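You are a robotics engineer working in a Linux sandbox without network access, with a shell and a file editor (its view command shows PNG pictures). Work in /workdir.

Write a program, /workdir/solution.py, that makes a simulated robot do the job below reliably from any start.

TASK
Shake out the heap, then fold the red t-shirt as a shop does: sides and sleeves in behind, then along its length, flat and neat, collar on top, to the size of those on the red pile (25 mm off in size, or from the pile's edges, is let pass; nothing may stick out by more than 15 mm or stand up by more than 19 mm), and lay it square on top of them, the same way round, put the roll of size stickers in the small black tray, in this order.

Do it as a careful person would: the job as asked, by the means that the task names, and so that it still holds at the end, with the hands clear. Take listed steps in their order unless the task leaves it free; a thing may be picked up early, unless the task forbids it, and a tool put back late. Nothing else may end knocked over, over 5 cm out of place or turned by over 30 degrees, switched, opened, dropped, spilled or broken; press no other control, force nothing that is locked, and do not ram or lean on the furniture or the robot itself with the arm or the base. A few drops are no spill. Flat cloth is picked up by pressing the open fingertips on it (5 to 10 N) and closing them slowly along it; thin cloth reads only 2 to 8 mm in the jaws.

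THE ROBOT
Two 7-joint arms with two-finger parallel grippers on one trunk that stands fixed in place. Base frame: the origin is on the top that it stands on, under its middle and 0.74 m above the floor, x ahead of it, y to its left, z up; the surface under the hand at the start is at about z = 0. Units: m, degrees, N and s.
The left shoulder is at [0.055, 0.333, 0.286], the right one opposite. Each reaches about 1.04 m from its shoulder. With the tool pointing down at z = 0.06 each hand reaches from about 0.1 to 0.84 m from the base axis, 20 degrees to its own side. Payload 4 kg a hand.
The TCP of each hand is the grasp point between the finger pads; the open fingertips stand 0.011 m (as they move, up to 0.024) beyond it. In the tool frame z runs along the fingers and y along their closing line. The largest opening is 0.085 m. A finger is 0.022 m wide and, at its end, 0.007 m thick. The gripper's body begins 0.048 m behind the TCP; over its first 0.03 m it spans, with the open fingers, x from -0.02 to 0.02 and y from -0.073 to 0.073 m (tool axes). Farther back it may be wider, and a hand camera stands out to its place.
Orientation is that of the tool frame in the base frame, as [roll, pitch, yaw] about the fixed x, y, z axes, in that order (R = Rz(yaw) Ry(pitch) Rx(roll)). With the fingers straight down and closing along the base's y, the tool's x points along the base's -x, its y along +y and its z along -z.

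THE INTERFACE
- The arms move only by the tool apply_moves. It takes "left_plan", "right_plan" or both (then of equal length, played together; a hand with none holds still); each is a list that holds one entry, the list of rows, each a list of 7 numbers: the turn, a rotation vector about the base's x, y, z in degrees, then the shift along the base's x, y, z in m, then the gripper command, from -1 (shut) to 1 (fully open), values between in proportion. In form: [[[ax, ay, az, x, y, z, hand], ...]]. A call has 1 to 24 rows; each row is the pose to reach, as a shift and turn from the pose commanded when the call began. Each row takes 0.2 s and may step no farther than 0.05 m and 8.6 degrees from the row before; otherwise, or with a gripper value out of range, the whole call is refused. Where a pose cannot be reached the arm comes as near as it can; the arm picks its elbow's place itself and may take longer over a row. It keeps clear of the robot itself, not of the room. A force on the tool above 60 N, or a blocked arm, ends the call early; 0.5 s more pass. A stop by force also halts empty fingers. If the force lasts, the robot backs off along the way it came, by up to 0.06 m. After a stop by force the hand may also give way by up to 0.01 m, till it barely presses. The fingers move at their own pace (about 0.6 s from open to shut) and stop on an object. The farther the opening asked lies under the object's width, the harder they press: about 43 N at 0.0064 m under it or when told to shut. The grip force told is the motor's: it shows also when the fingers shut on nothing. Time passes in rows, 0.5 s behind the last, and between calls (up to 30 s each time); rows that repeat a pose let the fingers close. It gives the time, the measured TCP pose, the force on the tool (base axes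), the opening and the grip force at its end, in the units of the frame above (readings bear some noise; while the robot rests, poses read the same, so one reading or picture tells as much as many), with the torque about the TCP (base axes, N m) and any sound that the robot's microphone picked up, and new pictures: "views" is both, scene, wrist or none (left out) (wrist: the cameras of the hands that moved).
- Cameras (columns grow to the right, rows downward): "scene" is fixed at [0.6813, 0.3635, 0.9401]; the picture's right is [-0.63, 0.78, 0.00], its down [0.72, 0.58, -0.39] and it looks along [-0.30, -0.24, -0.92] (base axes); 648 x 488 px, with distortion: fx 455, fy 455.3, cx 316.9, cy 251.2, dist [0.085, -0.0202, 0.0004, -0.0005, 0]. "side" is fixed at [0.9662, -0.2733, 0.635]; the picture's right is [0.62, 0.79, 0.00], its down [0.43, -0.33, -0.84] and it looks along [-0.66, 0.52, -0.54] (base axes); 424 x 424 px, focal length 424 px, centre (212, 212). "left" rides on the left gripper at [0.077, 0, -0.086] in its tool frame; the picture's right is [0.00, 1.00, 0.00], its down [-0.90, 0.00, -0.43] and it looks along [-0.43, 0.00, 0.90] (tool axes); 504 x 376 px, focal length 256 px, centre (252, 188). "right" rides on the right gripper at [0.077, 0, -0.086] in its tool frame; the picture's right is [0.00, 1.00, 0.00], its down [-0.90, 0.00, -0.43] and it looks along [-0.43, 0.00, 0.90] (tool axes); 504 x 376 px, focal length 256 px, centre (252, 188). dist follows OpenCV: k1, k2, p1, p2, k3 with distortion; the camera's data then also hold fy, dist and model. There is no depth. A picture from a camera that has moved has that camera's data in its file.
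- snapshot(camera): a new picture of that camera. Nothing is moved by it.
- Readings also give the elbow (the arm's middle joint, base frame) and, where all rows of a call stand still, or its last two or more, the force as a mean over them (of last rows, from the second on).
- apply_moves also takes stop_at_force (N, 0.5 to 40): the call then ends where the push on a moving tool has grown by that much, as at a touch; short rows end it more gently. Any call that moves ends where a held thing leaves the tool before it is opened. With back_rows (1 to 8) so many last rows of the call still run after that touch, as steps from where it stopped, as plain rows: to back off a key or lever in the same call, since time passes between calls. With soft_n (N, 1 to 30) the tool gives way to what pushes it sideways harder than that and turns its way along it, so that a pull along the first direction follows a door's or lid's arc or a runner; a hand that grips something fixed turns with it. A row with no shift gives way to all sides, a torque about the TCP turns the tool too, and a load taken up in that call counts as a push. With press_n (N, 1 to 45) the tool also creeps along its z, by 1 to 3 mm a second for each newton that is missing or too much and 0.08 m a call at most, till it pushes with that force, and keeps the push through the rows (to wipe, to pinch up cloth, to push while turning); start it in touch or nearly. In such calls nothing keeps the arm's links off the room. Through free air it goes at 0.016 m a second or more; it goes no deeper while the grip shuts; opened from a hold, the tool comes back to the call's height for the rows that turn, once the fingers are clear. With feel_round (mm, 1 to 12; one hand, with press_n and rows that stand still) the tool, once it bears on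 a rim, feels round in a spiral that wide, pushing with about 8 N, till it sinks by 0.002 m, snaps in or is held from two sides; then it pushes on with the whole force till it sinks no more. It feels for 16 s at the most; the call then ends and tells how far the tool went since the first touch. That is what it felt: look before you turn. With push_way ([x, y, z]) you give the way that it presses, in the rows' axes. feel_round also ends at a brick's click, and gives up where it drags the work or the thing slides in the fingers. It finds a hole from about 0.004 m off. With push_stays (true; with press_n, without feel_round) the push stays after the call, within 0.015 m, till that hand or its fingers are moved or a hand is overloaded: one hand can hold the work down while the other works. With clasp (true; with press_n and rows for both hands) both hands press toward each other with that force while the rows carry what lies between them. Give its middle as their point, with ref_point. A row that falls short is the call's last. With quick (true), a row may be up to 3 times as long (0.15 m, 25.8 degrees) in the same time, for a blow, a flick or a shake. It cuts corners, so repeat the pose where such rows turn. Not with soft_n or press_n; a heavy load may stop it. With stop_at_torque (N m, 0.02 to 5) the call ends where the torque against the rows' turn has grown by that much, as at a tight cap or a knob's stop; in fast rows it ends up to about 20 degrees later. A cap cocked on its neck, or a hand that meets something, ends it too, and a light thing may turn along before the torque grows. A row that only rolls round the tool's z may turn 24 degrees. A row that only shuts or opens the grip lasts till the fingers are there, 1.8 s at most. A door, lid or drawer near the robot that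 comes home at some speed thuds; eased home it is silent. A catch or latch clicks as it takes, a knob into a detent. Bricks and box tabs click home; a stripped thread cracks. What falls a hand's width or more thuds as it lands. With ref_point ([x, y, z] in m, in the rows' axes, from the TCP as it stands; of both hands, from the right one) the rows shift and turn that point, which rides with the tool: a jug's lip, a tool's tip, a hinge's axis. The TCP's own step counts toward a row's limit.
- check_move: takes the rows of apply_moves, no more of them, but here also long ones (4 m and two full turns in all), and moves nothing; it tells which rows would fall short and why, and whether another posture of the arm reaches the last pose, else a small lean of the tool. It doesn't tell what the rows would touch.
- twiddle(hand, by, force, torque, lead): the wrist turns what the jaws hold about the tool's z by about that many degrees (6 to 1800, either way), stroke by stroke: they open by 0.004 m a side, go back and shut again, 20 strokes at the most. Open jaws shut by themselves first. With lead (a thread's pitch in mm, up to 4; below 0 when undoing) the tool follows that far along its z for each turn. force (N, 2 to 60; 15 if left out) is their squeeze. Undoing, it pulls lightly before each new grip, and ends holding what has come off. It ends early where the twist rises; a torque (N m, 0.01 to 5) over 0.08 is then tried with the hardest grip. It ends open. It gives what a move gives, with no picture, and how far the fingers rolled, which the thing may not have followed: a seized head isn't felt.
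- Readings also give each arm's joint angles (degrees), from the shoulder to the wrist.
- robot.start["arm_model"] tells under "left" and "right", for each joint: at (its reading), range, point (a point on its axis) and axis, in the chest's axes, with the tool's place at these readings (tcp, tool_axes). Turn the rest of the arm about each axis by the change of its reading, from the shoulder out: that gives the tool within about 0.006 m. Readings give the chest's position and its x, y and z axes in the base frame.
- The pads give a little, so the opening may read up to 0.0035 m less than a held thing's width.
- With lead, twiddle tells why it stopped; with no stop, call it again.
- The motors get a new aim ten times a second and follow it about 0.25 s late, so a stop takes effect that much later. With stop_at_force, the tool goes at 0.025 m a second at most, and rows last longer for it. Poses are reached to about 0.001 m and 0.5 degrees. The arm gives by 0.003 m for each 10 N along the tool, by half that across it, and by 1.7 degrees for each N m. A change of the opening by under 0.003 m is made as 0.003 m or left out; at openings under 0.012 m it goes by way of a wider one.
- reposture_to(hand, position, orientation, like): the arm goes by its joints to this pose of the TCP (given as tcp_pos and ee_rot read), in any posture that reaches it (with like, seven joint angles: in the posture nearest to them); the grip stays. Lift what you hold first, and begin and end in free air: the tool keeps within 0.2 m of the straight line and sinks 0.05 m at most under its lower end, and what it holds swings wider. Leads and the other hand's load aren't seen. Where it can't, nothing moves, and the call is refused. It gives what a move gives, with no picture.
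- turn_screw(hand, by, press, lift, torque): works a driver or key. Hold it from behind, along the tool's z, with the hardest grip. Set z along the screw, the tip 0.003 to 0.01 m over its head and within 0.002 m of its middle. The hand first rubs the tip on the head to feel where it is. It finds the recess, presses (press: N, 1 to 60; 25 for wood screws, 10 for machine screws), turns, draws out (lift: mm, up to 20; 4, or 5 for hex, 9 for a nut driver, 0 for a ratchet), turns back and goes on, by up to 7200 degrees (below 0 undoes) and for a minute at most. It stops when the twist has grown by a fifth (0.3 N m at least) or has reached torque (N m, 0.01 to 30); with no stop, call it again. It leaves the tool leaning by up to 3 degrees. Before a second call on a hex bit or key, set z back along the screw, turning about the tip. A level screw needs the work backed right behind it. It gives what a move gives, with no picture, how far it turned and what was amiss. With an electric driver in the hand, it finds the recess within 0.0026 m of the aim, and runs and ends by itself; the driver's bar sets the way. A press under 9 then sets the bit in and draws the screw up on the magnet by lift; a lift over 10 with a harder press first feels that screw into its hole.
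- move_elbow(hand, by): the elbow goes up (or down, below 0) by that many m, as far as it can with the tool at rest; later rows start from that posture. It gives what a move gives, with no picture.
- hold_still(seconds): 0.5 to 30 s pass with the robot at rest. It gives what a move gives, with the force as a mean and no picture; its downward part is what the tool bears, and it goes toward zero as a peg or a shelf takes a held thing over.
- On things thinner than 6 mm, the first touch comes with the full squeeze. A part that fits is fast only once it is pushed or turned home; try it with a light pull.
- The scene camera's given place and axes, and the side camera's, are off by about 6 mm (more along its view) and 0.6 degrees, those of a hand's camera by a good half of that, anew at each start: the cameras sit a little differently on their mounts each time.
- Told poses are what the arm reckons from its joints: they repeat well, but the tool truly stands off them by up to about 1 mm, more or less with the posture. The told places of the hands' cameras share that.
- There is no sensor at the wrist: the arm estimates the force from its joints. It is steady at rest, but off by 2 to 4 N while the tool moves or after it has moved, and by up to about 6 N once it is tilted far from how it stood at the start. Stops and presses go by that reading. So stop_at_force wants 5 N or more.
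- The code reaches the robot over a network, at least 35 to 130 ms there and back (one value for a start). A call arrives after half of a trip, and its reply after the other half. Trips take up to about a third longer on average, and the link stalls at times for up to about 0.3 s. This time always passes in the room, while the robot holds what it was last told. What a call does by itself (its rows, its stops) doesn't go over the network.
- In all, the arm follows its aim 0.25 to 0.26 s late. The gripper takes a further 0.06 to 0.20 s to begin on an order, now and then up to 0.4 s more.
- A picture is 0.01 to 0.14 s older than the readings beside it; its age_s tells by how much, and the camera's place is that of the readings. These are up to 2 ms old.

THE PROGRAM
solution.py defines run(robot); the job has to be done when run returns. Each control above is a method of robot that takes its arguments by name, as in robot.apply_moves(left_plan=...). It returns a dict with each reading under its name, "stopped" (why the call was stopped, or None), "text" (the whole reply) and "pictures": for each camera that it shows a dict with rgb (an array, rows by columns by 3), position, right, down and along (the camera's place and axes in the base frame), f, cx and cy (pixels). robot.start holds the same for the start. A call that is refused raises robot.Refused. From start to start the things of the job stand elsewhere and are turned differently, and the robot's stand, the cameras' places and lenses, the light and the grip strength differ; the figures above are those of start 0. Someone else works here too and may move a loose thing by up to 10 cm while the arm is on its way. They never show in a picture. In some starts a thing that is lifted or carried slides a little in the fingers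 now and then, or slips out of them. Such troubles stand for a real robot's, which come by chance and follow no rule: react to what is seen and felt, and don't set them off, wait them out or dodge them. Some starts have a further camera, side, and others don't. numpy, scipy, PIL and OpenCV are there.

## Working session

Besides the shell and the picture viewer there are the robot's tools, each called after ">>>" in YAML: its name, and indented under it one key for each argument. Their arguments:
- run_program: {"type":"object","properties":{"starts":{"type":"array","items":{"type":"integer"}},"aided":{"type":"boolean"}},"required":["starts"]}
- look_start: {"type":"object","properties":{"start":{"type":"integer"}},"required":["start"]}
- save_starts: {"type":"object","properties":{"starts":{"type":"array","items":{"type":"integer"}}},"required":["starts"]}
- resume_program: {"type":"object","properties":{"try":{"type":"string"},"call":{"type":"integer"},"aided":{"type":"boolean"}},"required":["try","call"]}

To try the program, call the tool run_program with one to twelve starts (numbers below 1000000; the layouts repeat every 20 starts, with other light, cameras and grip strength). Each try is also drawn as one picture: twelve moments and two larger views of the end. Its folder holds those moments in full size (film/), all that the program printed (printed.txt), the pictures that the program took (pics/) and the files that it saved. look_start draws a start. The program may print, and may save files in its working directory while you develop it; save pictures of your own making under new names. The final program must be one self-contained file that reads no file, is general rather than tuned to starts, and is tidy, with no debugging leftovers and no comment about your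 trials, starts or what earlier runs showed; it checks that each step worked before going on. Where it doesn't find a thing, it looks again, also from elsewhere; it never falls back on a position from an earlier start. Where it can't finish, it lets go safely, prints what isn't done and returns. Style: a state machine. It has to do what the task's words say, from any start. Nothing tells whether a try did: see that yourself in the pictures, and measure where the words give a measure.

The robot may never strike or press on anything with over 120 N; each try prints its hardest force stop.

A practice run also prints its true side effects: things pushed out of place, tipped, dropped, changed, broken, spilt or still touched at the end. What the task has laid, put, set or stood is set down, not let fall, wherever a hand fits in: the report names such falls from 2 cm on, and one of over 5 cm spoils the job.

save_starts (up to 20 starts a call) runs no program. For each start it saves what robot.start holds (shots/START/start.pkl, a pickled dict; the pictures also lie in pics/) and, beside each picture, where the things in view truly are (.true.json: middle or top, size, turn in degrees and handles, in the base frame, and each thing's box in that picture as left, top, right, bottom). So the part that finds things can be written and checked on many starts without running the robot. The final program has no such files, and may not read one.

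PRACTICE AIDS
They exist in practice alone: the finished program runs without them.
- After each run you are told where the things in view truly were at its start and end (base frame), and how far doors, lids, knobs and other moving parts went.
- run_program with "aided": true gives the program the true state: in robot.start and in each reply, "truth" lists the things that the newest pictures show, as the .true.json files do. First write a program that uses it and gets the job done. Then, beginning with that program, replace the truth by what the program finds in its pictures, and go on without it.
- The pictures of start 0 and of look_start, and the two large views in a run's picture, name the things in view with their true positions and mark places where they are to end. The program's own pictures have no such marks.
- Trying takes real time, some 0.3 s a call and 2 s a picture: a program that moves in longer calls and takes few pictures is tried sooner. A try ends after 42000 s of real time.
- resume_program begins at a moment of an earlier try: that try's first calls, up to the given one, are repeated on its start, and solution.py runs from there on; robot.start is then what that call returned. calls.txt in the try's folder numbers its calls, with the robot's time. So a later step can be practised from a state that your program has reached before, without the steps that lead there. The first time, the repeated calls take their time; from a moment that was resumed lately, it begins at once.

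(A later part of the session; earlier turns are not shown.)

```bash
cd /workdir; sed -n 520,1060p solution.py
```

```text
    """Evenly spaced points along a line through corners, on one side of the shirt."""
    corners = np.array(corners) * [1, side]
    way = np.r_[0, np.cumsum(np.linalg.norm(np.diff(corners, axis=0), axis=1))]
    at = np.arange(0, way[-1], step)
    return np.c_[np.interp(at, way, corners[:, 0]), np.interp(at, way, corners[:, 1])]


def frame_through(marks, places):
    """The shirt's frame that puts two of its points on two places, as well as can be."""
    marks, places = np.array(marks), np.array(places)[:, :2]
    way = along(heading(places[1] - places[0]) - heading(marks[1] - marks[0]))
    return Box(places.mean(0) - marks.mean(0) @ np.array([way, normal(way)]), way, 0, 0)


def cuff_of(frame):
    """The tip of the sleeve on the minus side of a flat shirt, and the way it points."""
    return frame.at(CUFF_TOP[0], -CUFF_TOP[1]), -unit(normal(frame.way) + 0.3 * frame.way)


class Cloth:
    """The loose shirt as some views show it within a region of the table."""

    def __init__(self, views, region, z=0.003):
        plans = [view.plan(z) for view in views]
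        for plan in plans:
            plan.seen &= region
        self.plan = Plan.merge(plans)
        self.seen = self.plan.seen
        parts = blobs(self.plan.cloth(), 0.003)
        self.mask = parts[0] if parts else np.zeros_like(self.seen)
        for plan in plans:
            self.mask &= ~plan.seen | morph(plan.cloth(), cv2.MORPH_DILATE, 0.005)
        self.sure = morph(self.seen, cv2.MORPH_ERODE, 0.0075)
        rim = outline(self.mask)
        self.rim = rim[sample(self.sure, rim) > 0.5]
        marks = np.ones(self.mask.shape, np.uint8)
        marks[tuple(np.round(cells(self.rim)).astype(int).T)] = 0
        self.to_rim = cv2.distanceTransform(marks, cv2.DIST_L2, 5) * CELL

    def fit(self, shape, guess, shift, turn):
        """Lay an outline on the cloth's rim, near a guess. Gives the frame and the mean miss."""
        costs = np.where(self.sure, np.minimum(self.to_rim, 0.025), 0.01).astype(np.float32)
        pivot = shape.mean(0)
        centre, angle = guess.at(*pivot), heading(guess.way)
        for count in (10, 3, 3):
            steps = np.linspace(-1, 1, 2 * count + 1)
            shifts = np.stack(np.meshgrid(steps, steps), -1).reshape(-1, 2) * shift + centre
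            angles = angle + turn * np.linspace(-1, 1, min(2 * count + 1, 13))
            misses = np.array([sample(costs, shifts[:, None] + (shape - pivot) @ np.array([along(a), along(a + 90)])).mean(1)
                               for a in angles])
            i, j = np.unravel_index(misses.argmin(), misses.shape)
            centre, angle, shift, turn = shifts[j], angles[i], 1.2 * shift / count, turn / 4
        frame = Box(centre - pivot @ np.array([along(angle), along(angle + 90)]), along(angle), 0, 0)
        return frame, float(misses.min())

    def tip(self, way, near=None, reach=1.0):
        """The point of the rim farthest along way (within reach of near); None if there is no rim."""
        rim = self.rim if near is None else self.rim[np.linalg.norm(self.rim - near, axis=1) < reach]
        if len(rim) == 0:
            return None
        lead = rim @ unit(way)
        best = rim[lead.argmax()]
        return rim[(lead > lead.max() - 0.003) & (np.linalg.norm(rim - best, axis=1) < 0.02)].mean(0)

    def inward(self, point, radius=0.04):
        """The way from a point of the rim into the cloth."""
        close = self.mask & (np.linalg.norm(GRID - point, axis=-1) < radius)
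        return unit(GRID[close].mean(0) - point) if close.any() else np.zeros(2)

    def lobes(self):
        """The bits that stand out from a heap, those that stand out most first."""
        middle = GRID[self.mask].mean(0)
        reach = np.linalg.norm(self.rim - middle, axis=1)
        tips = []
        for i in np.argsort(-reach):
            if all(np.linalg.norm(self.rim[i] - tip) > 0.07 for tip in tips):
                tips.append(self.rim[i])
        return tips

    def ink(self):
        """The area of the print's sun and waves that shows."""
        inked = morph(self.plan.teal | self.plan.bright, cv2.MORPH_OPEN, 0.0075)
        return area(inked & morph(self.mask, cv2.MORPH_ERODE, 0.01))

    def shows_print(self):
        return self.ink() > 0.15 * PRINT_AREA

    def spill(self, shirt):
        """How far plain cloth shows beyond the print, which runs over the foot of a folded shirt."""
        foot = Box(shirt.at(0.21, 0), shirt.way, 0.12, 0.14)
        return area(self.plan.red & polygon(foot.corners())) / foot.width

    def strays(self, box):
        """How far the cloth reaches beyond a box."""
        return float((np.abs(box.local(self.rim)) - [box.length / 2, box.width / 2]).max(initial=0.0))


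class Relief:
    """The height of the cloth on the pile: the level at which its grain agrees best between three views along the pile."""

    def __init__(self, views, pile):
        down, across = (np.arange(-size / 2 - 0.01, size / 2 + 0.01, 0.0015) for size in (pile.length, pile.width))
        self.places = pile.at(down[:, None, None], across[None, :, None])
        self.levels = PILE_TOP + np.arange(-0.006, 0.07, 0.002)
        middle, scores = self.sweep(views[1]), 0.0
        for view in views[::2]:   # the camera does not sit quite as told, so a view may be off sideways
            trials = [self.agreement(middle, self.sweep(view, 0.0007 * k * normal(pile.way))) for k in range(-2, 3)]
            scores += max(trials, key=lambda trial: trial.max(0).mean()) / 2
        heights, best = self.levels[scores.argmax(0)], scores.max(0)
        rival = np.where(np.abs(self.levels[:, None, None] - heights) > 0.009, scores, -1).max(0)
        sure = (best > 0.3) & (best > rival + 0.12) & self.is_red(views[1], heights)
        surface = np.median(heights[sure]) if sure.any() else PILE_TOP
        self.rise = ndimage.grey_opening(np.where(sure, heights - surface, 0.0), size=7)

    def is_red(self, view, heights):
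        """Which places lie well within plain red cloth; the table and the print mislead."""
        at = view.pixels(np.dstack([self.places, heights])).astype(np.float32)
        image = cv2.remap(view.image, at[..., 0], at[..., 1], cv2.INTER_LINEAR)
        return ndimage.binary_erosion(Plan(image[..., :3], image[..., 3] > 0.99, None).red, iterations=2)

    def sweep(self, view, shift=0.0):
        """The view's grain as it looks from above, for each level."""
        grain, shape = view.grain(), self.places.shape[:2]
        maps = (view.pixels(np.dstack([self.places + shift, np.full(shape, z)])).astype(np.float32) for z in self.levels)
        return [cv2.remap(grain, at[..., 0], at[..., 1], cv2.INTER_CUBIC) for at in maps]

    @staticmethod
    def agreement(firsts, seconds):
        def near(layer):
            return cv2.GaussianBlur(layer, (0, 0), 5)

        return np.array([near(a * b) / np.sqrt(near(a * a) * near(b * b) + 1e-4) for a, b in zip(firsts, seconds)])

    def bumps(self, height):
        """The places that stand up from the surface by more than this, the highest first."""
        rise, found = np.where(self.rise > height, ndimage.gaussian_filter(self.rise, 3) + 1, 0), []
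        while rise.any():
            found.append(self.places[np.unravel_index(rise.argmax(), rise.shape)])
            rise[np.linalg.norm(self.places - found[-1], axis=-1) < 0.035] = 0
        return found


# ---------------------------------------------------------------- the job

FAST = 0.5
LAST_START = 900        # after so many seconds the shirt is not begun anew
AFRESH = ('start_over', 'gather', 'shake', 'take_off')
# Where to go on when one of these states has failed for good.
WAY_OUT = {'survey': 'done', 'find_things': 'done', 'clear_roll': 'leave', 'clear_tray': 'give_up', 'return_tray': 'leave',
           'stow_roll': 'leave', 'check_roll': 'leave', 'take_off': 'give_up', 'give_up': 'leave', 'leave': 'done'}
JOBS = {'shirt': 'the shirt does not lie folded on the pile', 'roll': 'the roll of stickers is not in the tray'}
CUFF_GRIP = 0.016       # how far from its tip a cuff is held
ROLL_GRIP = 0.009       # how high the fingertips stand when they take the roll
DIAGONAL = 0.745        # how far apart the hands hold a cuff and the opposite corner of the hem
SHOULDER_GRIP = 0.05    # how far down from the collar's peaks a shoulder is held
PAT_GAP = 0.026         # the opening of the fingers that pat the cloth down
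KNUCKLE = 0.03          # how far a finger's pad has to stay from the pile
APART = {'left': np.array([-10.0, 0.0]), 'right': np.array([14.0, 0.0])}   # leans that keep the wrists apart
ARCH = ((-0.7, 0.35), (0.0, 0.7), (0.65, 0.45), (1.0, 0.0))   # a flap's way over its fold line, in flap lengths

# A hold on all layers at an edge: how far in it reaches, how the tool tilts, what the jaws should read at the first
# and at the last attempt, the usual yaw and the wanted lean, and how far outside the edge the outer finger begins.
Bite = namedtuple('Bite', 'edge inward depth tilt least usual lean outside', defaults=(None, (0.0, 0.0), 0.016))


class Trouble(Exception):
    """A step did not work. It names the state to go on with, unless the same one is to be tried again."""

    def __init__(self, what, state=None):
        super().__init__(what)
        self.state = state


def peer(hand, spot, height, yaw):
    """The waypoint that aims a hand's camera at a spot, from as nearly above it as the arm reaches."""
    outward = unit(np.asarray(spot)[:2] - SHOULDER[hand][:2])
    for back in np.arange(0.0, 0.5, 0.01):
        lean = -12 * along(yaw) + np.degrees(np.arctan2(back, height)) * outward
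        p = above(np.asarray(spot)[:2] - back * outward, height) + tool_rotation(yaw, lean).apply([-0.077, 0, 0.086 + TIP])
        if reaches(hand, p, lean[None])[0]:
            return to(p, yaw, WIDE, lean)
    return to(above(spot, height - 0.12), yaw, WIDE)


def stance(hand, p, closing, usual=None, wanted=(0.0, 0.0), tilt=0.0):
    """Yaw and lean at p that close the fingers as nearly along this heading as the reach allows.

    Both fingertips are level, unless the tool is to tilt that way.
    """
    usual = 160 * SIDE[hand] if usual is None else usual
    options = []
    for twist in range(-90, 91, 5):
        yaw = wrap(closing - 90, usual, 180) + twist
        for less in np.arange(0, tilt + 1, 3):
            tilted = (tilt - less) * along(closing + twist)
            lean = least_lean(hand, p, tilted + along(yaw) * (along(yaw) @ wanted), along(yaw))
            if lean is not None and 45 <= yaw * SIDE[hand] <= 285 and abs(wrist_roll(hand, p, yaw, lean)) < 166:
                aside = lean - tilted
                cost = abs(twist) + 2 * less + 0.9 * np.linalg.norm(aside - wanted) + 3 * max(0, np.linalg.norm(aside) - 28)
                options.append((cost, yaw, lean))
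    if not options:
        raise Trouble('a place is out of reach')
    return min(options, key=lambda option: option[0])[1:]


class Job:
    """The state machine: each state is a method that gives the name of the next."""

    def __init__(self, robot):
        self.robot, self.arms = robot, Arms(robot)
        self.move = self.arms.move
        self.pile = self.basket = self.table_edge = self.tray_home = None
        self.roll = self.tray = None   # where they were last seen or left
        self.frame = None           # where the flat shirt lies: the middle of its collar and the way to its hem
        self.packet = None          # where the folded shirt lies
        self.corner = None          # where a corner lies that the shirt is to be lifted by, and the way it points
        self.hand_over = False      # whether the corner in the left hand belongs in the right one
        self.overhang = 0.0         # how far the lower shirts of the pile stick out
        self.hem = None             # where the hem is to be drawn back to
        self.hem_corner = None      # where its far corner lay before the collar end covered it
        self.shoulder_yaw = self.strip_width = None
        self.stacked = False
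        self.setbacks = Counter()
        self.undone = dict(JOBS)

    # ---- looking

    def views(self, hands, hide_pile=True):
        """The newest pictures of these hands, blind to the other arm and to the pile."""
        views = []
        for hand in hands:
            view = View(self.arms.reply['pictures'][hand], self.arms.width(hand))
            other = HANDS[hand == 'left']
            p, turn = self.arms.tcp(other)
            wrist = p + turn.apply([0, 0, -0.31])
            view.hide(p + turn.apply([[0, 0, 0], [0, 0.04, -0.07], [0, -0.04, -0.07], [0.07, 0, -0.1]]), 0.045)
            view.hide([p + turn.apply([0, 0, -0.1]), wrist], 0.06)
            view.hide(np.linspace(wrist, self.arms.reply[other + '_elbow'], 5), 0.06)
            views.append(self.without_pile(view) if hide_pile else view)
        return views

    def without_pile(self, view):
        view.hide([above(c, z) for c in self.pile.corners(0.008) for z in (0, PILE_TOP)])
        return view

    def look(self, hide_pile=True, **ways):
        """Move hands to where they see well, and take their pictures."""
        ways = {h: (w if isinstance(w, list) else [w]) + [to()] for h, w in ways.items()}
        self.move(ways, FAST, views='wrist')
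        if self.arms.reply['stopped']:
            raise Trouble('an arm was stopped on its way')
        if any(h not in (self.arms.reply.get('pictures') or {}) for h in ways):
            self.move({h: to() for h in ways}, views='wrist')
        views = self.views(list(ways), hide_pile)
        for hand in ways:
            self.arms.keep_elbow_up(hand)
        return views

    def bench(self):
        """The part of the table where the shirt may lie."""
        return (GRID_X > 0.125) & (GRID_X < self.table_edge - 0.004) & (GRID_Y < self.basket[1] + 0.01)

    def pile_side(self):
        return self.pile.corners()[:, 1].max()

    # ---- handling cloth

    def holds(self, hand):
        return self.arms.gap[hand] == 0 and 0.0012 < self.arms.width(hand) < 0.016

    def holder(self):
        return next((hand for hand in HANDS if self.holds(hand)), None)

    def meets_basket(self, p, yaw, lean):
        """Whether the gripper's body would come down on the basket, with the fingertips at p."""
        body = p + tool_rotation(yaw, lean).apply(BODY)
        return ((body[:, 1] > self.basket[1] - 0.003) & (body[:, 0] < self.basket[0] + 0.003)).any()

    def pinch(self, grips, anchors=None, force=7):
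        """Press the open fingertips on the cloth and shut them along it. grips: hand -> (point, yaw, lean, gap).

        With an anchor way, the finger on that side stays where it is and the other comes to it.
        """
        if any(self.meets_basket(*grip[:3]) for grip in grips.values()):
            raise Trouble('the basket is in the way of the hand', 'start_over')
        short = {h: 0.013 * (gap / WIDE) ** 2 for h, (*_, gap) in grips.items()}   # open fingers do not reach as far
        self.move({h: to(p + [0, 0, 0.045], yaw, gap, lean) for h, (p, yaw, lean, gap) in grips.items()}, FAST)
        self.move({h: to(p + [0, 0, 0.004] + short[h] * tool_rotation(yaw, lean).apply([0, 0, 1]), lean=lean)
                   for h, (p, yaw, lean, _) in grips.items()}, 0.15)
        ways = {}
        for hand, (_, yaw, lean, gap) in grips.items():
            closing, state = tool_rotation(yaw, lean).apply([0, 1, 0])[:2], self.arms.state(hand)
            drift = (unit(closing) @ anchors[hand]) * gap / 2 if anchors else 0.0
            shut = state[:3] + above(drift * closing, 0) - short[hand] * above(np.radians(lean), 0)
            ways[hand] = [to(rows=3), to(shut, gap=0.0, lean=state[4:6], rows=5), to()]
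        self.move(ways, press_n=force)

    def take_edges(self, **bites):
        """Scoop up all layers at an edge with each of these hands, and try again where the jaws hold too little.

        The tool tilts so that the outer finger runs on the table and pushes the edge up against the inner one.
        """
        empty, inward = list(bites), {h: bite.inward for h, bite in bites.items()}
        for share, steeper in ((0.0, 0), (0.5, 5), (1.0, 2)):
            grips, depths = {}, {}
            for hand in empty:
                bite = bites[hand]
                depths[hand] = min(bite.depth + 0.016 * share, WIDE - bite.outside)
                gap, slope = depths[hand] + bite.outside, bite.tilt + min(steeper, bite.tilt)
                p = above(bite.edge + (depths[hand] - gap / 2) * bite.inward, max(0.006, gap / 2 * np.sin(np.radians(slope)) + 0.001))
                grips[hand] = (p, *stance(hand, p, heading(bite.inward), bite.usual, bite.lean, slope), gap)
            self.move({h: to(above(p, np.clip(self.arms.tip(h)[2], 0.07, 0.14)), yaw, gap, lean - inward[h] * (lean @ inward[h]))
                       for h, (p, yaw, lean, gap) in grips.items()}, FAST)
            self.pinch(grips, inward)
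            empty = [h for h in empty if self.arms.width(h) < np.interp(share, [0, 1], bites[h].least) or not self.holds(h)]
            if not empty:
                return
            self.let_go({h: -inward[h] for h in empty}, max(depths[h] for h in empty))
        self.let_go({h: -inward[h] for h in bites if h not in empty})
        raise Trouble('the edge of the cloth cannot be pinched')

    def carry(self, stations, speed, **options):
        """Move the cloth with both hands. False if it has slipped or the move was stopped."""
        there = self.move({h: [station[h] for station in stations] for h in HANDS}, speed, within=0.06, **options)
        return (there or 'stop_at_force' in options) and all(self.holds(h) for h in HANDS)

    def carry_on(self, stations, speed, **options):
        if not self.carry(stations, speed, **options):
            raise Trouble('the cloth has slipped from the fingers', 'start_over')

    def swing(self, stations, speed):
        """Shake the cloth with both hands. If an arm does not keep up, go to the last station slowly."""
        if not self.carry(stations, speed):
            self.carry_on(stations[-1:], 0.2)

    def lift(self, stations, speed, keeper=None, state=None):
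        """Take the cloth up. If it slips, lay it back where it was and let go, with all hands but the keeper."""
        homes = {h: self.arms.state(h) for h in HANDS}
        if self.carry(stations, speed):
            return
        if keeper and not self.holds(keeper):
            raise Trouble('the cloth has slipped from the fingers', 'start_over')
        self.move({h: [to(s[:3] + [0, 0, up], s[3], lean=s[4:6]) for up in (0.05, 0.008)] for h, s in homes.items() if self.holds(h)})
        self.let_go([h for h in HANDS if h != keeper])
        raise Trouble('the cloth has slipped from the fingers', state)

    def let_go(self, hands, gap=0.025, rise=0.07):
        """Open the fingers a little and lift them off. Given a way for each hand, only the finger on that side moves."""
        ways = {}
        for hand in hands:
            state = self.arms.state(hand)
            way = above(hands[hand], 0) if isinstance(hands, dict) else np.zeros(3)
            ways[hand] = [to(state[:3] + share * gap * way + [0, 0, up], gap=gap, lean=state[4:6], rows=2)
                          for share, up in ((0.5, 0.0), (0.5, 0.0), (0.65, 0.02), (0.65, rise))]
        self.move(ways)

    def lifted(self, hand, z=0.2):
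        return to(above(self.arms.tip(hand), max(z, self.arms.tip(hand)[2])))

    # ---- the table and the things on it

    def survey(self):
        for hand in ('right', 'left'):
            self.arms.unwind(hand, np.array([0.42, 0.3 * SIDE[hand], 0.40, 180 * SIDE[hand], 0, 0]))
        return 'find_things'

    def find_things(self):
        for x, y in ((0.5, 0.32), (0.42, 0.24), (0.58, 0.44)):
            left, right = self.look(left=peer('left', [x, y], 0.62, 180), right=peer('right', [x, y - 0.64], 0.62, -180), hide_pile=False)
            tray, pile = find_tray(left), find_print(right.plan(PILE_TOP))
            if tray is None or pile is None:
                continue
            left, right = self.look(left=peer('left', tray.middle + [0.02, 0.08], 0.56, 270),
                                    right=peer('right', pile.middle, 0.585, -270), hide_pile=False)
            tray, self.pile, self.table_edge = find_tray(left), find_pile(right), find_table_edge(left)
            self.basket = None if tray is None else find_basket(left, tray)
            if all(thing is not None for thing in (tray, self.pile, self.basket, self.table_edge)):
                self.roll, self.tray = np.array([self.table_edge - 0.12, self.basket[1] - 0.17]), tray.middle
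                return 'clear_roll'
        raise Trouble('the pile, the tray or the basket is not found')

    def seek(self, finder, near):
        """Find a small thing with the left camera: from over where it was, then from round about."""
        for shift, height in (((0, 0), 0.33), ((-0.05, -0.08), 0.5), ((0, 0.12), 0.5), ((-0.1, -0.3), 0.55)):
            view, = self.look(left=peer('left', np.asarray(near) + shift - [0.03, 0], height, 180))
            found = finder(view)
            if found is not None:
                return found
        return None

    def approach(self, finder, near):
        """Find a small thing and look at it from close by until two looks agree."""
        for _ in range(4):
            found = self.seek(finder, near)
            if found is None:
                break
            last, near = near, getattr(found, 'middle', found)
            if np.linalg.norm(near - last) < 0.04:
                return found
        raise Trouble('the roll or the tray is not found')

    def clasp_roll(self):
        """Close the left fingers on the roll, no harder than it takes to hold it. False if they meet nothing."""
        for squeeze in (0.004, 0.008):
            self.move({'left': [to(gap=ROLL_SIZE - squeeze, rows=4), to(rows=2)]})
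            if self.arms.reply['left_gripper_force'] > 8:
                return True
        return False

    def carry_roll(self, goal, floor=0.0, rim=0.0):
        """Take the roll by its sides and set it down at goal, on a floor behind a rim of these heights."""
        self.roll = self.approach(find_roll, self.roll)
        far = max((self.roll, goal), key=lambda p: np.linalg.norm(p - SHOULDER['left'][:2]))
        yaw, lean = stance('left', above(far, ROLL_GRIP), heading(far - SHOULDER['left'][:2]) + 90, 180)
        slant = 0.009 * np.radians(lean)

        def at(p, z, **more):
            return to(above(p + slant, ROLL_GRIP + z), lean=lean, **more)

        view, = self.look(left=at(self.roll, 0.075, yaw=yaw, gap=WIDE))
        roll = find_roll(view)
        if roll is None or np.linalg.norm(roll - self.roll) > 0.015:
            raise Trouble('the roll has moved')
        self.move({'left': at(roll, 0.0)}, 0.15)
        held = self.clasp_roll()
        if held:
            distance = np.linalg.norm(roll - goal)
            way = [at(roll, 0.009), at(goal + 0.13 * unit(roll - goal), 0.009)] if distance > 0.15 else []
            way += [at(goal + min(distance, 0.125) * unit(roll - goal), rim + 0.01), at(goal, rim + 0.01), at(goal, floor + 0.009)]
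            held = self.move({'left': way}, 0.2)
            self.roll = self.arms.tip('left')[:2] - slant
        if held:
            self.move({'left': at(goal, floor - 0.0005, rows=2)}, 0.1)
        self.let_go(['left'], gap=ROLL_SIZE + 0.014, rise=0.08)
        if not held:
            raise Trouble('the roll was not carried')

    def carry_tray(self, goal, way=None):
        """Take the tray by its right wall and set it down at goal, passing in front of the basket."""
        tray = self.approach(find_tray, self.tray)
        self.tray, wall = tray.middle, along(wrap(heading(tray.way), -75, 90))
        turn = 0.0 if way is None else wrap(heading(way) - heading(tray.way), 0, 90)
        reach = TRAY_SIZE / 2 - 0.002
        begin, end = tray.middle + reach * wall, goal + reach * along(heading(wall) + turn)
        yaw = heading(wall) + 270
        leans = [least_lean('left', above(p, 0.01), way=normal(wall)) for p in (begin, end)]
        lean = max([np.zeros(2)] + [v for v in leans if v is not None], key=np.linalg.norm)
        self.move({'left': to(above(begin, 0.11), yaw, 0.034, lean)}, FAST)
        self.move({'left': [to(above(begin, 0.011), lean=lean), to(gap=0.0, rows=3), to(rows=2)]}, 0.15)
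        held = self.holds('left')
        if held:
            self.tray_home = self.tray_home or tray
            self.undone['tray'] = 'the tray is not back in its place'
            corner = np.array([max(begin[0], end[0]), min(begin[1], end[1])])
            held = self.move({'left': [to(above(begin, 0.018), lean=lean), to(above(corner, 0.018), lean=lean),
                                       to(above(end, 0.018), yaw + turn, lean=lean), to(above(end, 0.011), lean=lean, rows=2)]}, 0.2)
            self.tray = self.arms.tip('left')[:2] - reach * wall
        self.let_go(['left'])
        if not held:
            raise Trouble('the tray was not carried')

    def clear_roll(self):
        """Set the roll aside, beside the basket, to make room for the shirt."""
        self.carry_roll(np.array([self.table_edge - 0.05, self.basket[1] + 0.04]))
        return 'clear_tray'

    def clear_tray(self):
        self.carry_tray(np.array([self.table_edge - 0.172, self.basket[1] + 0.095]))
        return 'gather'

    def return_tray(self):
        self.carry_tray(self.tray_home.middle, self.tray_home.way)
        self.tray = self.approach(find_tray, self.tray).middle
        if np.linalg.norm(self.tray - self.tray_home.middle) > 0.025:
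            raise Trouble('the tray does not stand where it stood')
        self.undone.pop('tray', None)
        return 'stow_roll' if self.stacked else 'leave'

    def stow_roll(self):
        self.carry_roll(self.tray, 0.004, TRAY_TOP)
        return 'check_roll'

    def check_roll(self):
        self.roll = self.approach(find_roll, self.roll)
        view, = self.views(['left'])
        tray = find_tray(view) or self.approach(find_tray, self.tray)
        self.tray = tray.middle
        if np.abs(tray.local(self.roll)).max() > (TRAY_SIZE - ROLL_SIZE) / 2:
            raise Trouble('the roll is not in the tray', 'stow_roll')
        del self.undone['roll']
        return 'leave'

    # ---- from the heap to a spread shirt

    def middle_y(self):
        return (self.pile_side() + self.basket[1]) / 2

    def overview(self, centre, spread=0.26, skew=0.0, z=0.40):
        """Both cameras look in toward a place from either side of it."""
        return self.look(**{h: [self.lifted(h), to([centre[0] + SIDE[h] * skew, centre[1] + SIDE[h] * spread, z], 270 * SIDE[h], WIDE)]
                            for h in HANDS})

    def aside(self, hand):
        """The waypoint at which a hand is out of the other's way."""
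        return to([0.36, self.basket[1] + 0.05 if hand == 'left' else self.pile.middle[1], 0.38], 230 * SIDE[hand], WIDE)

    def stand_aside(self, hand):
        if np.linalg.norm(self.arms.tip(hand) - self.aside(hand)['p']) > 0.02:
            self.move({hand: [self.lifted(hand), self.aside(hand)]}, FAST)

    def take_tip(self, hand, tip, outward, usual=None):
        """Look at a corner of the cloth from close by, then pinch it."""
        yaw, lean = stance(hand, above(tip, 0.005), heading(outward) + 90, usual)
        view, = self.look(**{hand: to(above(tip, 0.13), yaw, WIDE, lean)})
        cloth = Cloth([view], self.bench(), 0.006)
        again = cloth.tip(outward, tip, 0.06)
        if again is None or np.linalg.norm(again - tip) > 0.045:
            raise Trouble('the cloth has moved')
        for depth in (0.018, 0.026):
            self.pinch({hand: (above(again + depth * cloth.inward(again), 0.008), yaw, lean, 0.05)})
            if self.holds(hand):
                return
            self.let_go([hand])
        raise Trouble('the corner of the cloth cannot be pinched')

    def gather(self):
        """Take the corner that was laid ready, or else the bit that stands out most from the heap."""
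        cloth = Cloth(self.overview([self.table_edge - 0.3, self.middle_y() - 0.1]), self.bench(), 0.02)
        if area(cloth.mask) < 0.01:
            cloth = Cloth(self.overview([self.table_edge - 0.2, self.middle_y() + 0.05], z=0.46), self.bench(), 0.02)
        if area(cloth.mask) < 0.005:
            raise Trouble('the shirt is not found')
        corner, self.corner = self.corner, None
        tip, outward = (cloth.tip(corner[1], corner[0], 0.13), corner[1]) if corner else self.outermost(cloth)
        if tip is None:
            raise Trouble('no corner of the shirt is in reach')
        self.stand_aside('left')
        self.move({'right': to(above(tip, 0.3), -180)}, FAST)
        self.take_tip('right', tip, outward)
        return 'shake'
```

```bash
cd /workdir; sed -n 1060,1340p solution.py
```

```text
    def outermost(self, cloth):
        """The bit in reach that stands out most from the heap, and the way it points."""
        if area(cloth.mask) < 0.08:
            middle = GRID[cloth.mask].mean(0)
            cloth = Cloth(self.overview(middle, 0.19, 0.12, 0.35) + self.overview(middle, 0.19, -0.12, 0.35), self.bench(), 0.008)
        tips = [p for p in cloth.lobes() if p[1] < self.basket[1] - 0.09 and self.pile.distance([p]) > KNUCKLE
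                and reaches('right', above(p, 0.005), np.outer([-15, 0, 25], unit(p - SHOULDER['right'][:2]))).any()]
        return (tips[0], unit(tips[0] - GRID[cloth.mask].mean(0))) if tips else (None, None)

    def raised(self, hand, z=0.25):
        """The first waypoint on the way up with the shirt: not too near the shoulder, where the elbow would swing round."""
        return to(np.maximum(self.arms.tip(hand), [0.42, -np.inf, z]))

    def shake(self):
        """Let the shirt hang from one hand, shake it, draw it off so that its lowest corner trails, and take that with the other."""
        hand = self.holder()
        if hand is None:
            return 'gather'
        other = HANDS[hand == 'left']
        self.stand_aside(other)
        y, draw, z = (min(self.middle_y() + 0.08, 0.3), -0.6, 0.33) if hand == 'right' else (self.middle_y() - 0.22, 0.56, 0.42)
        top, end = np.array([0.47, y, 0.88]), np.array([0.40, y + draw, z])
        for way, speed in (([self.raised(hand), to(top, 140 * SIDE[hand])], 0.4),
                           ([to(top - [0, 0, 0.08]), to(top)] * 3 + [to(rows=2)], 0.7),
                           ([to(top + [0, 0.02 * SIDE[hand], -0.14]), to(end, 100 * SIDE[hand])], 0.3)):
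            self.move({hand: way}, speed)
            if not self.holds(hand):
                raise Trouble('the cloth has slipped from the fingers', 'start_over')
        outward = unit((top - end)[:2])
        view, = self.look(**{other: peer(other, top[:2] - 0.02 * outward, 0.5, 180 * SIDE[other])})
        tip = Cloth([view], self.bench(), 0.006).tip(outward)
        if tip is None:
            raise Trouble('no corner trails on the table')
        tangled = np.linalg.norm(above(tip, 0) - end) < 0.53
        if tangled:
            self.move({hand: to(above(tip - 0.2 * outward, 0.06))})
            self.let_go([hand], gap=0.04)
            self.stand_aside(hand)
        self.take_tip(other, tip, outward, 110 * SIDE[other])
        if tangled:
            raise Trouble('the shirt did not hang from a corner')
        return 'spread'

    def spread(self):
        """Stretch the shirt between the two corners, shake it out and draw it onto the table."""
        x, y, span = self.table_edge - 0.02, self.pile_side() - 0.12, DIAGONAL

        def station(x, z, aside=0.0, slack=0.0):
            return {'left': to([x, y + aside + span - slack, z], 110), 'right': to([x, y + aside, z], -110)}

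        self.carry_on([station(0.5, 0.35, 0.08, 0.16), station(x - 0.1, 0.6, 0.04, 0.08)], 0.4)
        self.carry_on([station(x - 0.1, 0.6)], 0.1, stop_at_force=7)
        y, span = self.arms.tip('right')[1], self.arms.tip('left')[1] - self.arms.tip('right')[1]
        self.swing([station(x - 0.06, 0.52), station(x - 0.1, 0.62)] * 2 + [station(x + 0.05, 0.56)], 0.6)
        near = max(0.24, self.table_edge - 0.52)
        self.carry_on([station(x + 0.05, 0.42), station(near, 0.15),
                       {'left': to([near, y + span, 0.04]), 'right': to([near, y + 0.01, 0.06])}], 0.3)
        drawn = np.array([0.15, 0.055, 0.0])   # the shirt comes to lie this much nearer than its held corners
        self.frame = frame_through([CUFF_TOP, (HEM[0], -HEM[1])], [self.arms.tip(h) - drawn for h in ('right', 'left')])
        self.let_go(['right'], gap=0.04)
        return 'take_shoulder'

    def take_shoulder(self):
        """Find the collar, and pinch the shoulder where the first side is to be folded."""
        view, = self.look(right=[to(above(self.arms.tip('right'), 0.3), -150), peer('right', self.frame.at(0.12, -0.16), 0.5, -180)])
        cloth = Cloth([view], self.bench())
        shape = np.vstack([trace(NECK[:3], 1), trace(NECK + [SEAM, CUFF_TOP, CUFF_LOW, ARMPIT, (0.4, HEM[1])], -1)])
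        frame, miss = cloth.fit(shape, self.frame, 0.12, 20)
        if miss > 0.0085:
            farthest = cloth.tip([1, 0])   # it lies nearer to the hand that had the hem
            self.hand_over = farthest is not None and farthest[1] < self.arms.tip('left')[1] - DIAGONAL / 2
            raise Trouble('the shirt does not lie spread between a cuff and its hem', 'start_over')
        if not cloth.shows_print():
            self.corner = cuff_of(frame)
            self.let_go(['left'])
            raise Trouble('the shirt was lifted by its other sleeve', 'gather')
        mark = (SHOULDER_GRIP, -self.half_width() - 0.018)
        yaw, lean = stance('right', above(frame.at(*mark), 0.003), heading(frame.way) + 90, -150)
        view, = self.look(right=to(above(frame.at(*mark), 0.16), yaw, WIDE, lean))
        collar = np.vstack([trace(NECK[:2], 1), trace(NECK + [SEAM, CUFF_TOP], -1)])
        frame, miss = Cloth([view], self.bench()).fit(collar, frame, 0.02, 6)
        if miss > 0.009:
            raise Trouble('the shirt has moved')
        self.pinch({'right': (above(frame.at(*mark), 0.003), yaw, lean, 0.035)})
        if not self.holds('right'):
            self.let_go(['right'])
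            raise Trouble('the shoulder cannot be pinched')
        self.shoulder_yaw = yaw - heading(frame.way) + 90
        return 'turn_over'

    def half_width(self):
        return self.pile.width / 2 - 0.006

    def keep_one_hold(self):
        """Let go and stand aside with all hands but one that holds the shirt. Gives that one."""
        keeper = self.holder()
        for hand in HANDS:
            if hand != keeper:
                self.let_go([hand], rise=0.03)
                self.stand_aside(hand)
        return keeper

    def lay_down(self, hand):
        """Lay the shirt in a heap, with the corner that is held drawn out from it."""
        top = np.array([self.table_edge - 0.28, min(self.middle_y() + 0.06, 0.3), 0.86])
        self.corner = top[:2] - [0.0, 0.22], np.array([0.0, -1.0])
        self.move({hand: [self.raised(hand), to(top, 140 * SIDE[hand]), to(rows=4)]}, 0.35)
        self.move({hand: [to(above(top, 0.27)), to(above(self.corner[0], 0.014))]}, 0.3)
        self.let_go([hand], gap=0.04)

    def start_over(self):
        """Shake the shirt anew. If the left hand has a cuff instead of the hem, it lays that ready for the right one."""
        if self.keep_one_hold() == 'left' and self.hand_over:
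            self.lay_down('left')
        self.hand_over = False
        return 'shake'

    # ---- folding the sides in

    def near_line(self):
        """Where the side nearest to the robot is to be folded."""
        return float(np.clip(self.table_edge - 0.53, 0.225, 0.26))

    def collar_line(self):
        """Where the collar is to lie: the hem clear of the basket, with room for the fingers between shoulders and pile."""
        middle, y = self.near_line() + self.half_width(), self.pile_side() + 0.05

        def room(y):
            shoulders = self.pile.distance([[middle + across, y + 0.02] for across in (-0.107, 0.107)])
            return min(shoulders, self.pile.distance([[middle + across, y] for across in (-0.076, 0.0, 0.076)]) + 0.03)

        while y > self.pile_side() - 0.1 and room(y - 0.001) > (0.035 if y > self.basket[1] - HEM[0] - 0.028 else 0.07):
            y -= 0.001
        return y

    def off_basket(self, y):
        """The lean that keeps the left gripper's body off the basket when it holds the hem at y."""
        return 0.0, np.interp(self.basket[1] - y, [0.015, 0.032], [20, 0])

    def turn_over(self):
        """Lift by shoulder and hem, so that the sleeve drops behind, and draw the shirt onto its front."""
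        near, span, y = 0.37, 0.618, self.collar_line() + SHOULDER_GRIP
        lean = self.off_basket(y + span)

        def station(x, z, slack=0.0, ahead=0.0):
            return {'left': to([x - ahead, y + span - slack / 2, z + 0.08], 90, lean=lean),
                    'right': to([x, y + slack / 2, z], self.shoulder_yaw)}

        right, left = self.arms.tip('right'), self.arms.tip('left')
        inward = 0.02 * unit(above(left - right, 0))
        self.lift([{'left': to(above(left - inward, 0.22)), 'right': to(above(right + inward, 0.2))},
                   station(self.table_edge - 0.15, 0.58, 0.03), station(self.table_edge - 0.1, 0.6)], 0.35, 'left', 'take_shoulder')
        far = self.table_edge + 0.04
        self.swing([station(far - 0.1, 0.53), station(far - 0.14, 0.6), station(far, 0.57)], 0.5)
        self.carry_on([station(far, self.table_edge - near - 0.02), station(near + 0.08, 0.05, ahead=0.02),
                       station(near + 0.03, 0.014, ahead=0.02), station(near, 0.008, ahead=0.02)], 0.24)
        self.move({'left': [to([near + 0.02, y + span, 0.07], lean=lean), to([near + 0.04, y + span, 0.016], lean=lean)]}, 0.15)
        self.let_go(['left'])
        self.frame = Box([near + self.half_width() - 0.01, y - SHOULDER_GRIP], [0, 1], 0, 0)
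        return 'fold_near'

    def fold_near(self):
        """Take the hem where it is folded, let the near side hang straight, and lay the fold down taut."""
        frame, outward = self.frame, normal(self.frame.way)
        view, = self.look(left=[self.lifted('left'), peer('left', frame.at(0.6, -0.02), 0.52, 180)])
        cloth = Cloth([view], self.bench())
        end = Box(frame.at(HEM[0] - 0.1, 0.0), frame.way, 0.2, 2 * self.half_width())
        side, hem = end.edge(cloth.mask, cloth.seen, 1, 1, 0.08), end.edge(cloth.mask, cloth.seen, 0, 1, 0.06)
        if len(side) < 8 or cloth.shows_print():
            raise Trouble('the shirt does not lie on its front', 'start_over')
        down = np.median(hem[-8:, 1]) if len(hem) >= 8 else end.length / 2   # the basket may hide the hem
        corner = end.at(down - 0.028, np.median(side[-6:, 1]))
        self.take_edges(left=Bite(corner, -outward, 0.04, 9, (0.0041, 0.0037), 90))
        near, (left, right) = self.near_line(), (self.arms.tip(h) for h in HANDS)
        span, hang = np.linalg.norm(left - right) + 0.022, right[0] + 0.29

        def station(x, z):
            return {'left': to([x, right[1] + span, z], 90, lean=self.off_basket(right[1] + span)), 'right': to([x, right[1], z])}

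        self.lift([station(right[0] + 0.08, 0.09), station(hang, 0.3)], 0.3, 'right')
        self.swing([station(hang - 0.01, 0.27), station(hang, 0.31)] * 2, 0.4)
        twisted = self.arms.width('left') < 0.0036   # front and back have shifted if a layer has dropped
        self.carry_on([station(near + 0.075, 0.05), station(near + 0.025, 0.014), station(near, 0.008)], 0.2)
        self.let_go({h: outward for h in HANDS})
        self.frame = Box([near + self.half_width() - 0.01, frame.middle[1]], frame.way, 0, 0)
        if twisted:
            self.corner = cuff_of(self.frame)
            raise Trouble('a layer of the hem has slipped from the fingers', 'gather')
        return 'fold_far'

    def see_shirt(self, across=-0.08):
        """Look at the whole length of the shirt."""
        ways = {h: [self.lifted(h), to(above(self.frame.at(0.35 + 0.24 * SIDE[h], across), 0.42), 270 * SIDE[h], WIDE)] for h in HANDS}
        return Cloth(self.look(**ways), self.bench())

    def pull_sleeve_in(self, over):
        """Draw the far sleeve, which hangs over the table's edge by so much, onto the table."""
        across = CUFF_TOP[1] - over - 0.025
        place = self.frame.at(np.interp(across, [SEAM[1], CUFF_TOP[1]], [SEAM[0], CUFF_TOP[0]]) + 0.04, -across)
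        yaw, lean = stance('right', above(place, 0.003), heading(self.frame.way))
        self.move({'right': to(above(place, 0.2), yaw, 0.03, lean)}, FAST)
        self.pinch({'right': (above(place, 0.003), yaw, lean, 0.03)})
        pull = (over + 0.025) * normal(self.frame.way)
        self.move({'right': [to(above(place + 0.4 * pull, 0.03)), to(above(place + pull, 0.016))]}, 0.15)
        self.let_go(['right'])

    def take_far_side(self, cloth, way, cuff):
        """Look at the far corners of hem and cuff from close by and pinch them. Gives the tip of the cuff."""
        inward = normal(way)
        corner = cloth.tip(way - inward, self.frame.at(HEM[0], -HEM[1]), 0.07)
        tip = cloth.tip(-inward - 0.3 * way, cuff, 0.18)
        if corner is None or tip is None:
            raise Trouble('the far corners are not seen')
        aim = {'left': (corner - 0.02 * way, heading(inward), 90), 'right': (tip, heading(way), None)}
        aim = {h: (p, *stance(h, above(p, 0.003), closing, usual)) for h, (p, closing, usual) in aim.items()}
        views = self.look(**{h: to(above(p, 0.15), yaw, WIDE, lean) for h, (p, yaw, lean) in aim.items()})
        left, right = (Cloth([view], self.bench()) for view in views)
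        side = Box(corner - 0.05 * way, way, 0.1, 0.0)
        edge, tip = side.edge(left.mask, left.seen, 1, -1, 0.03), right.tip(-inward - 0.3 * way, tip, 0.04)
        if tip is None or len(edge) < 8:
            raise Trouble('the far corners have moved')
        self.take_edges(left=Bite(side.at(0.032, -np.median(edge[-8:, 1])), inward, 0.032, 10, (0.002, 0.002), 90))
        for deeper in (0.0, 0.008):
            self.pinch({'right': (above(tip + 0.003 * way + (CUFF_GRIP + deeper) * inward, 0.003), *aim['right'][1:], 0.03)})
            if self.holds('right'):
                return tip
            self.let_go(['right'])
        self.let_go({'left': -inward})
        raise Trouble('the cuff cannot be pinched')

    def fold_far(self):
        """Fold the far side and its sleeve over onto the back, and smooth the cuff down."""
        cloth, half = self.see_shirt(), self.half_width()
        shape = np.vstack([trace(NECK[:3], 1), trace(NECK + [SEAM, CUFF_TOP, CUFF_LOW, ARMPIT, HEM, (HEM[0], 0.0)], -1)])
        frame, miss = cloth.fit(shape, self.frame, 0.06, 10)
        edge = Box(frame.at(0.36, 0), frame.way, 0.7, 2 * half).edge(cloth.mask, cloth.seen, 1, 1, 0.09)
        if miss > 0.012 or len(edge) < 10:
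            raise Trouble('the shirt does not lie flat', 'start_over')
        slope, offset = np.polyfit(edge[:, 0] + 0.36, edge[:, 1], 1)
        strip = Box(frame.at(0, offset - half), along(heading(frame.way) + np.degrees(slope)), 0, 0)
        self.frame, inward = frame, normal(strip.way)
        cuff = frame.at(CUFF_TOP[0], -CUFF_TOP[1])
        over = cuff[0] - self.table_edge
        if over > 0.004:
            if cloth.tip(-inward)[0] > self.table_edge - 0.015:
                self.pull_sleeve_in(over)
                cloth = self.see_shirt()
        tip = self.take_far_side(cloth, strip.way, cuff)
        flat = {'left': self.arms.tip('left')[:2], 'right': (cuff if over > 0.004 else tip) + CUFF_GRIP * inward}
        stations = [{} for _ in ARCH]
        for hand, line, taken_up in (('left', half - 0.013, 0.004), ('right', half, 0.05 + 0.01 * (over > 0.004))):
            down, across = strip.local(flat[hand])
            flap = -line - across - taken_up
            for station, (share, up) in zip(stations, ARCH):
                station[hand] = to(above(strip.at(down, share * flap - line), 0.018 + up * flap))
        self.lift(stations, 0.2)
        cuff = self.arms.tip('right')[:2]
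        self.let_go({h: inward for h in HANDS})
        self.move({'right': [to(above(cuff + on * inward, z), gap=0.016, rows=2)
                             for on, z in ((-0.04, 0.06), (-0.04, 0.019), (0.015, 0.019), (0.03, 0.07))]}, 0.15)
        self.frame = strip
        return 'fold_length'

    # ---- folding along the length

    def fold_length(self):
        """Lift the collar end by the shoulders and turn it over onto the hem."""
        cloth = self.see_shirt(0.0)
        strip = Box(self.frame.at(HEM[0] / 2, 0), self.frame.way, HEM[0], 2 * self.half_width()).fitted(cloth.mask, cloth.seen)
        if strip is None:
            raise Trouble('the folded sides are not seen')
        top = strip.edge(cloth.mask, cloth.seen, 0, -1, 0.06)
        near, far = (strip.edge(cloth.mask, cloth.seen, 1, sign, span=0.9) for sign in (1, -1))
        if abs(strip.width - self.pile.width) > 0.04 or abs(strip.length - HEM[0]) > 0.05:
            raise Trouble('the sides are not folded in to the width of the pile', 'start_over')
        self.strip_width = strip.width
        neck = strip.at(-strip.length / 2, (near[1:5, 1].mean() - far[1:5, 1].mean()) / 2)
        hem = self.hem = strip.at(strip.length / 2, (near[-4:, 1].max() - far[-4:, 1].max()) / 2)
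        frame, slant = Box(neck, unit(hem - neck), 0, 0), strip.way - normal(strip.way)
        corner = cloth.tip(slant)
```

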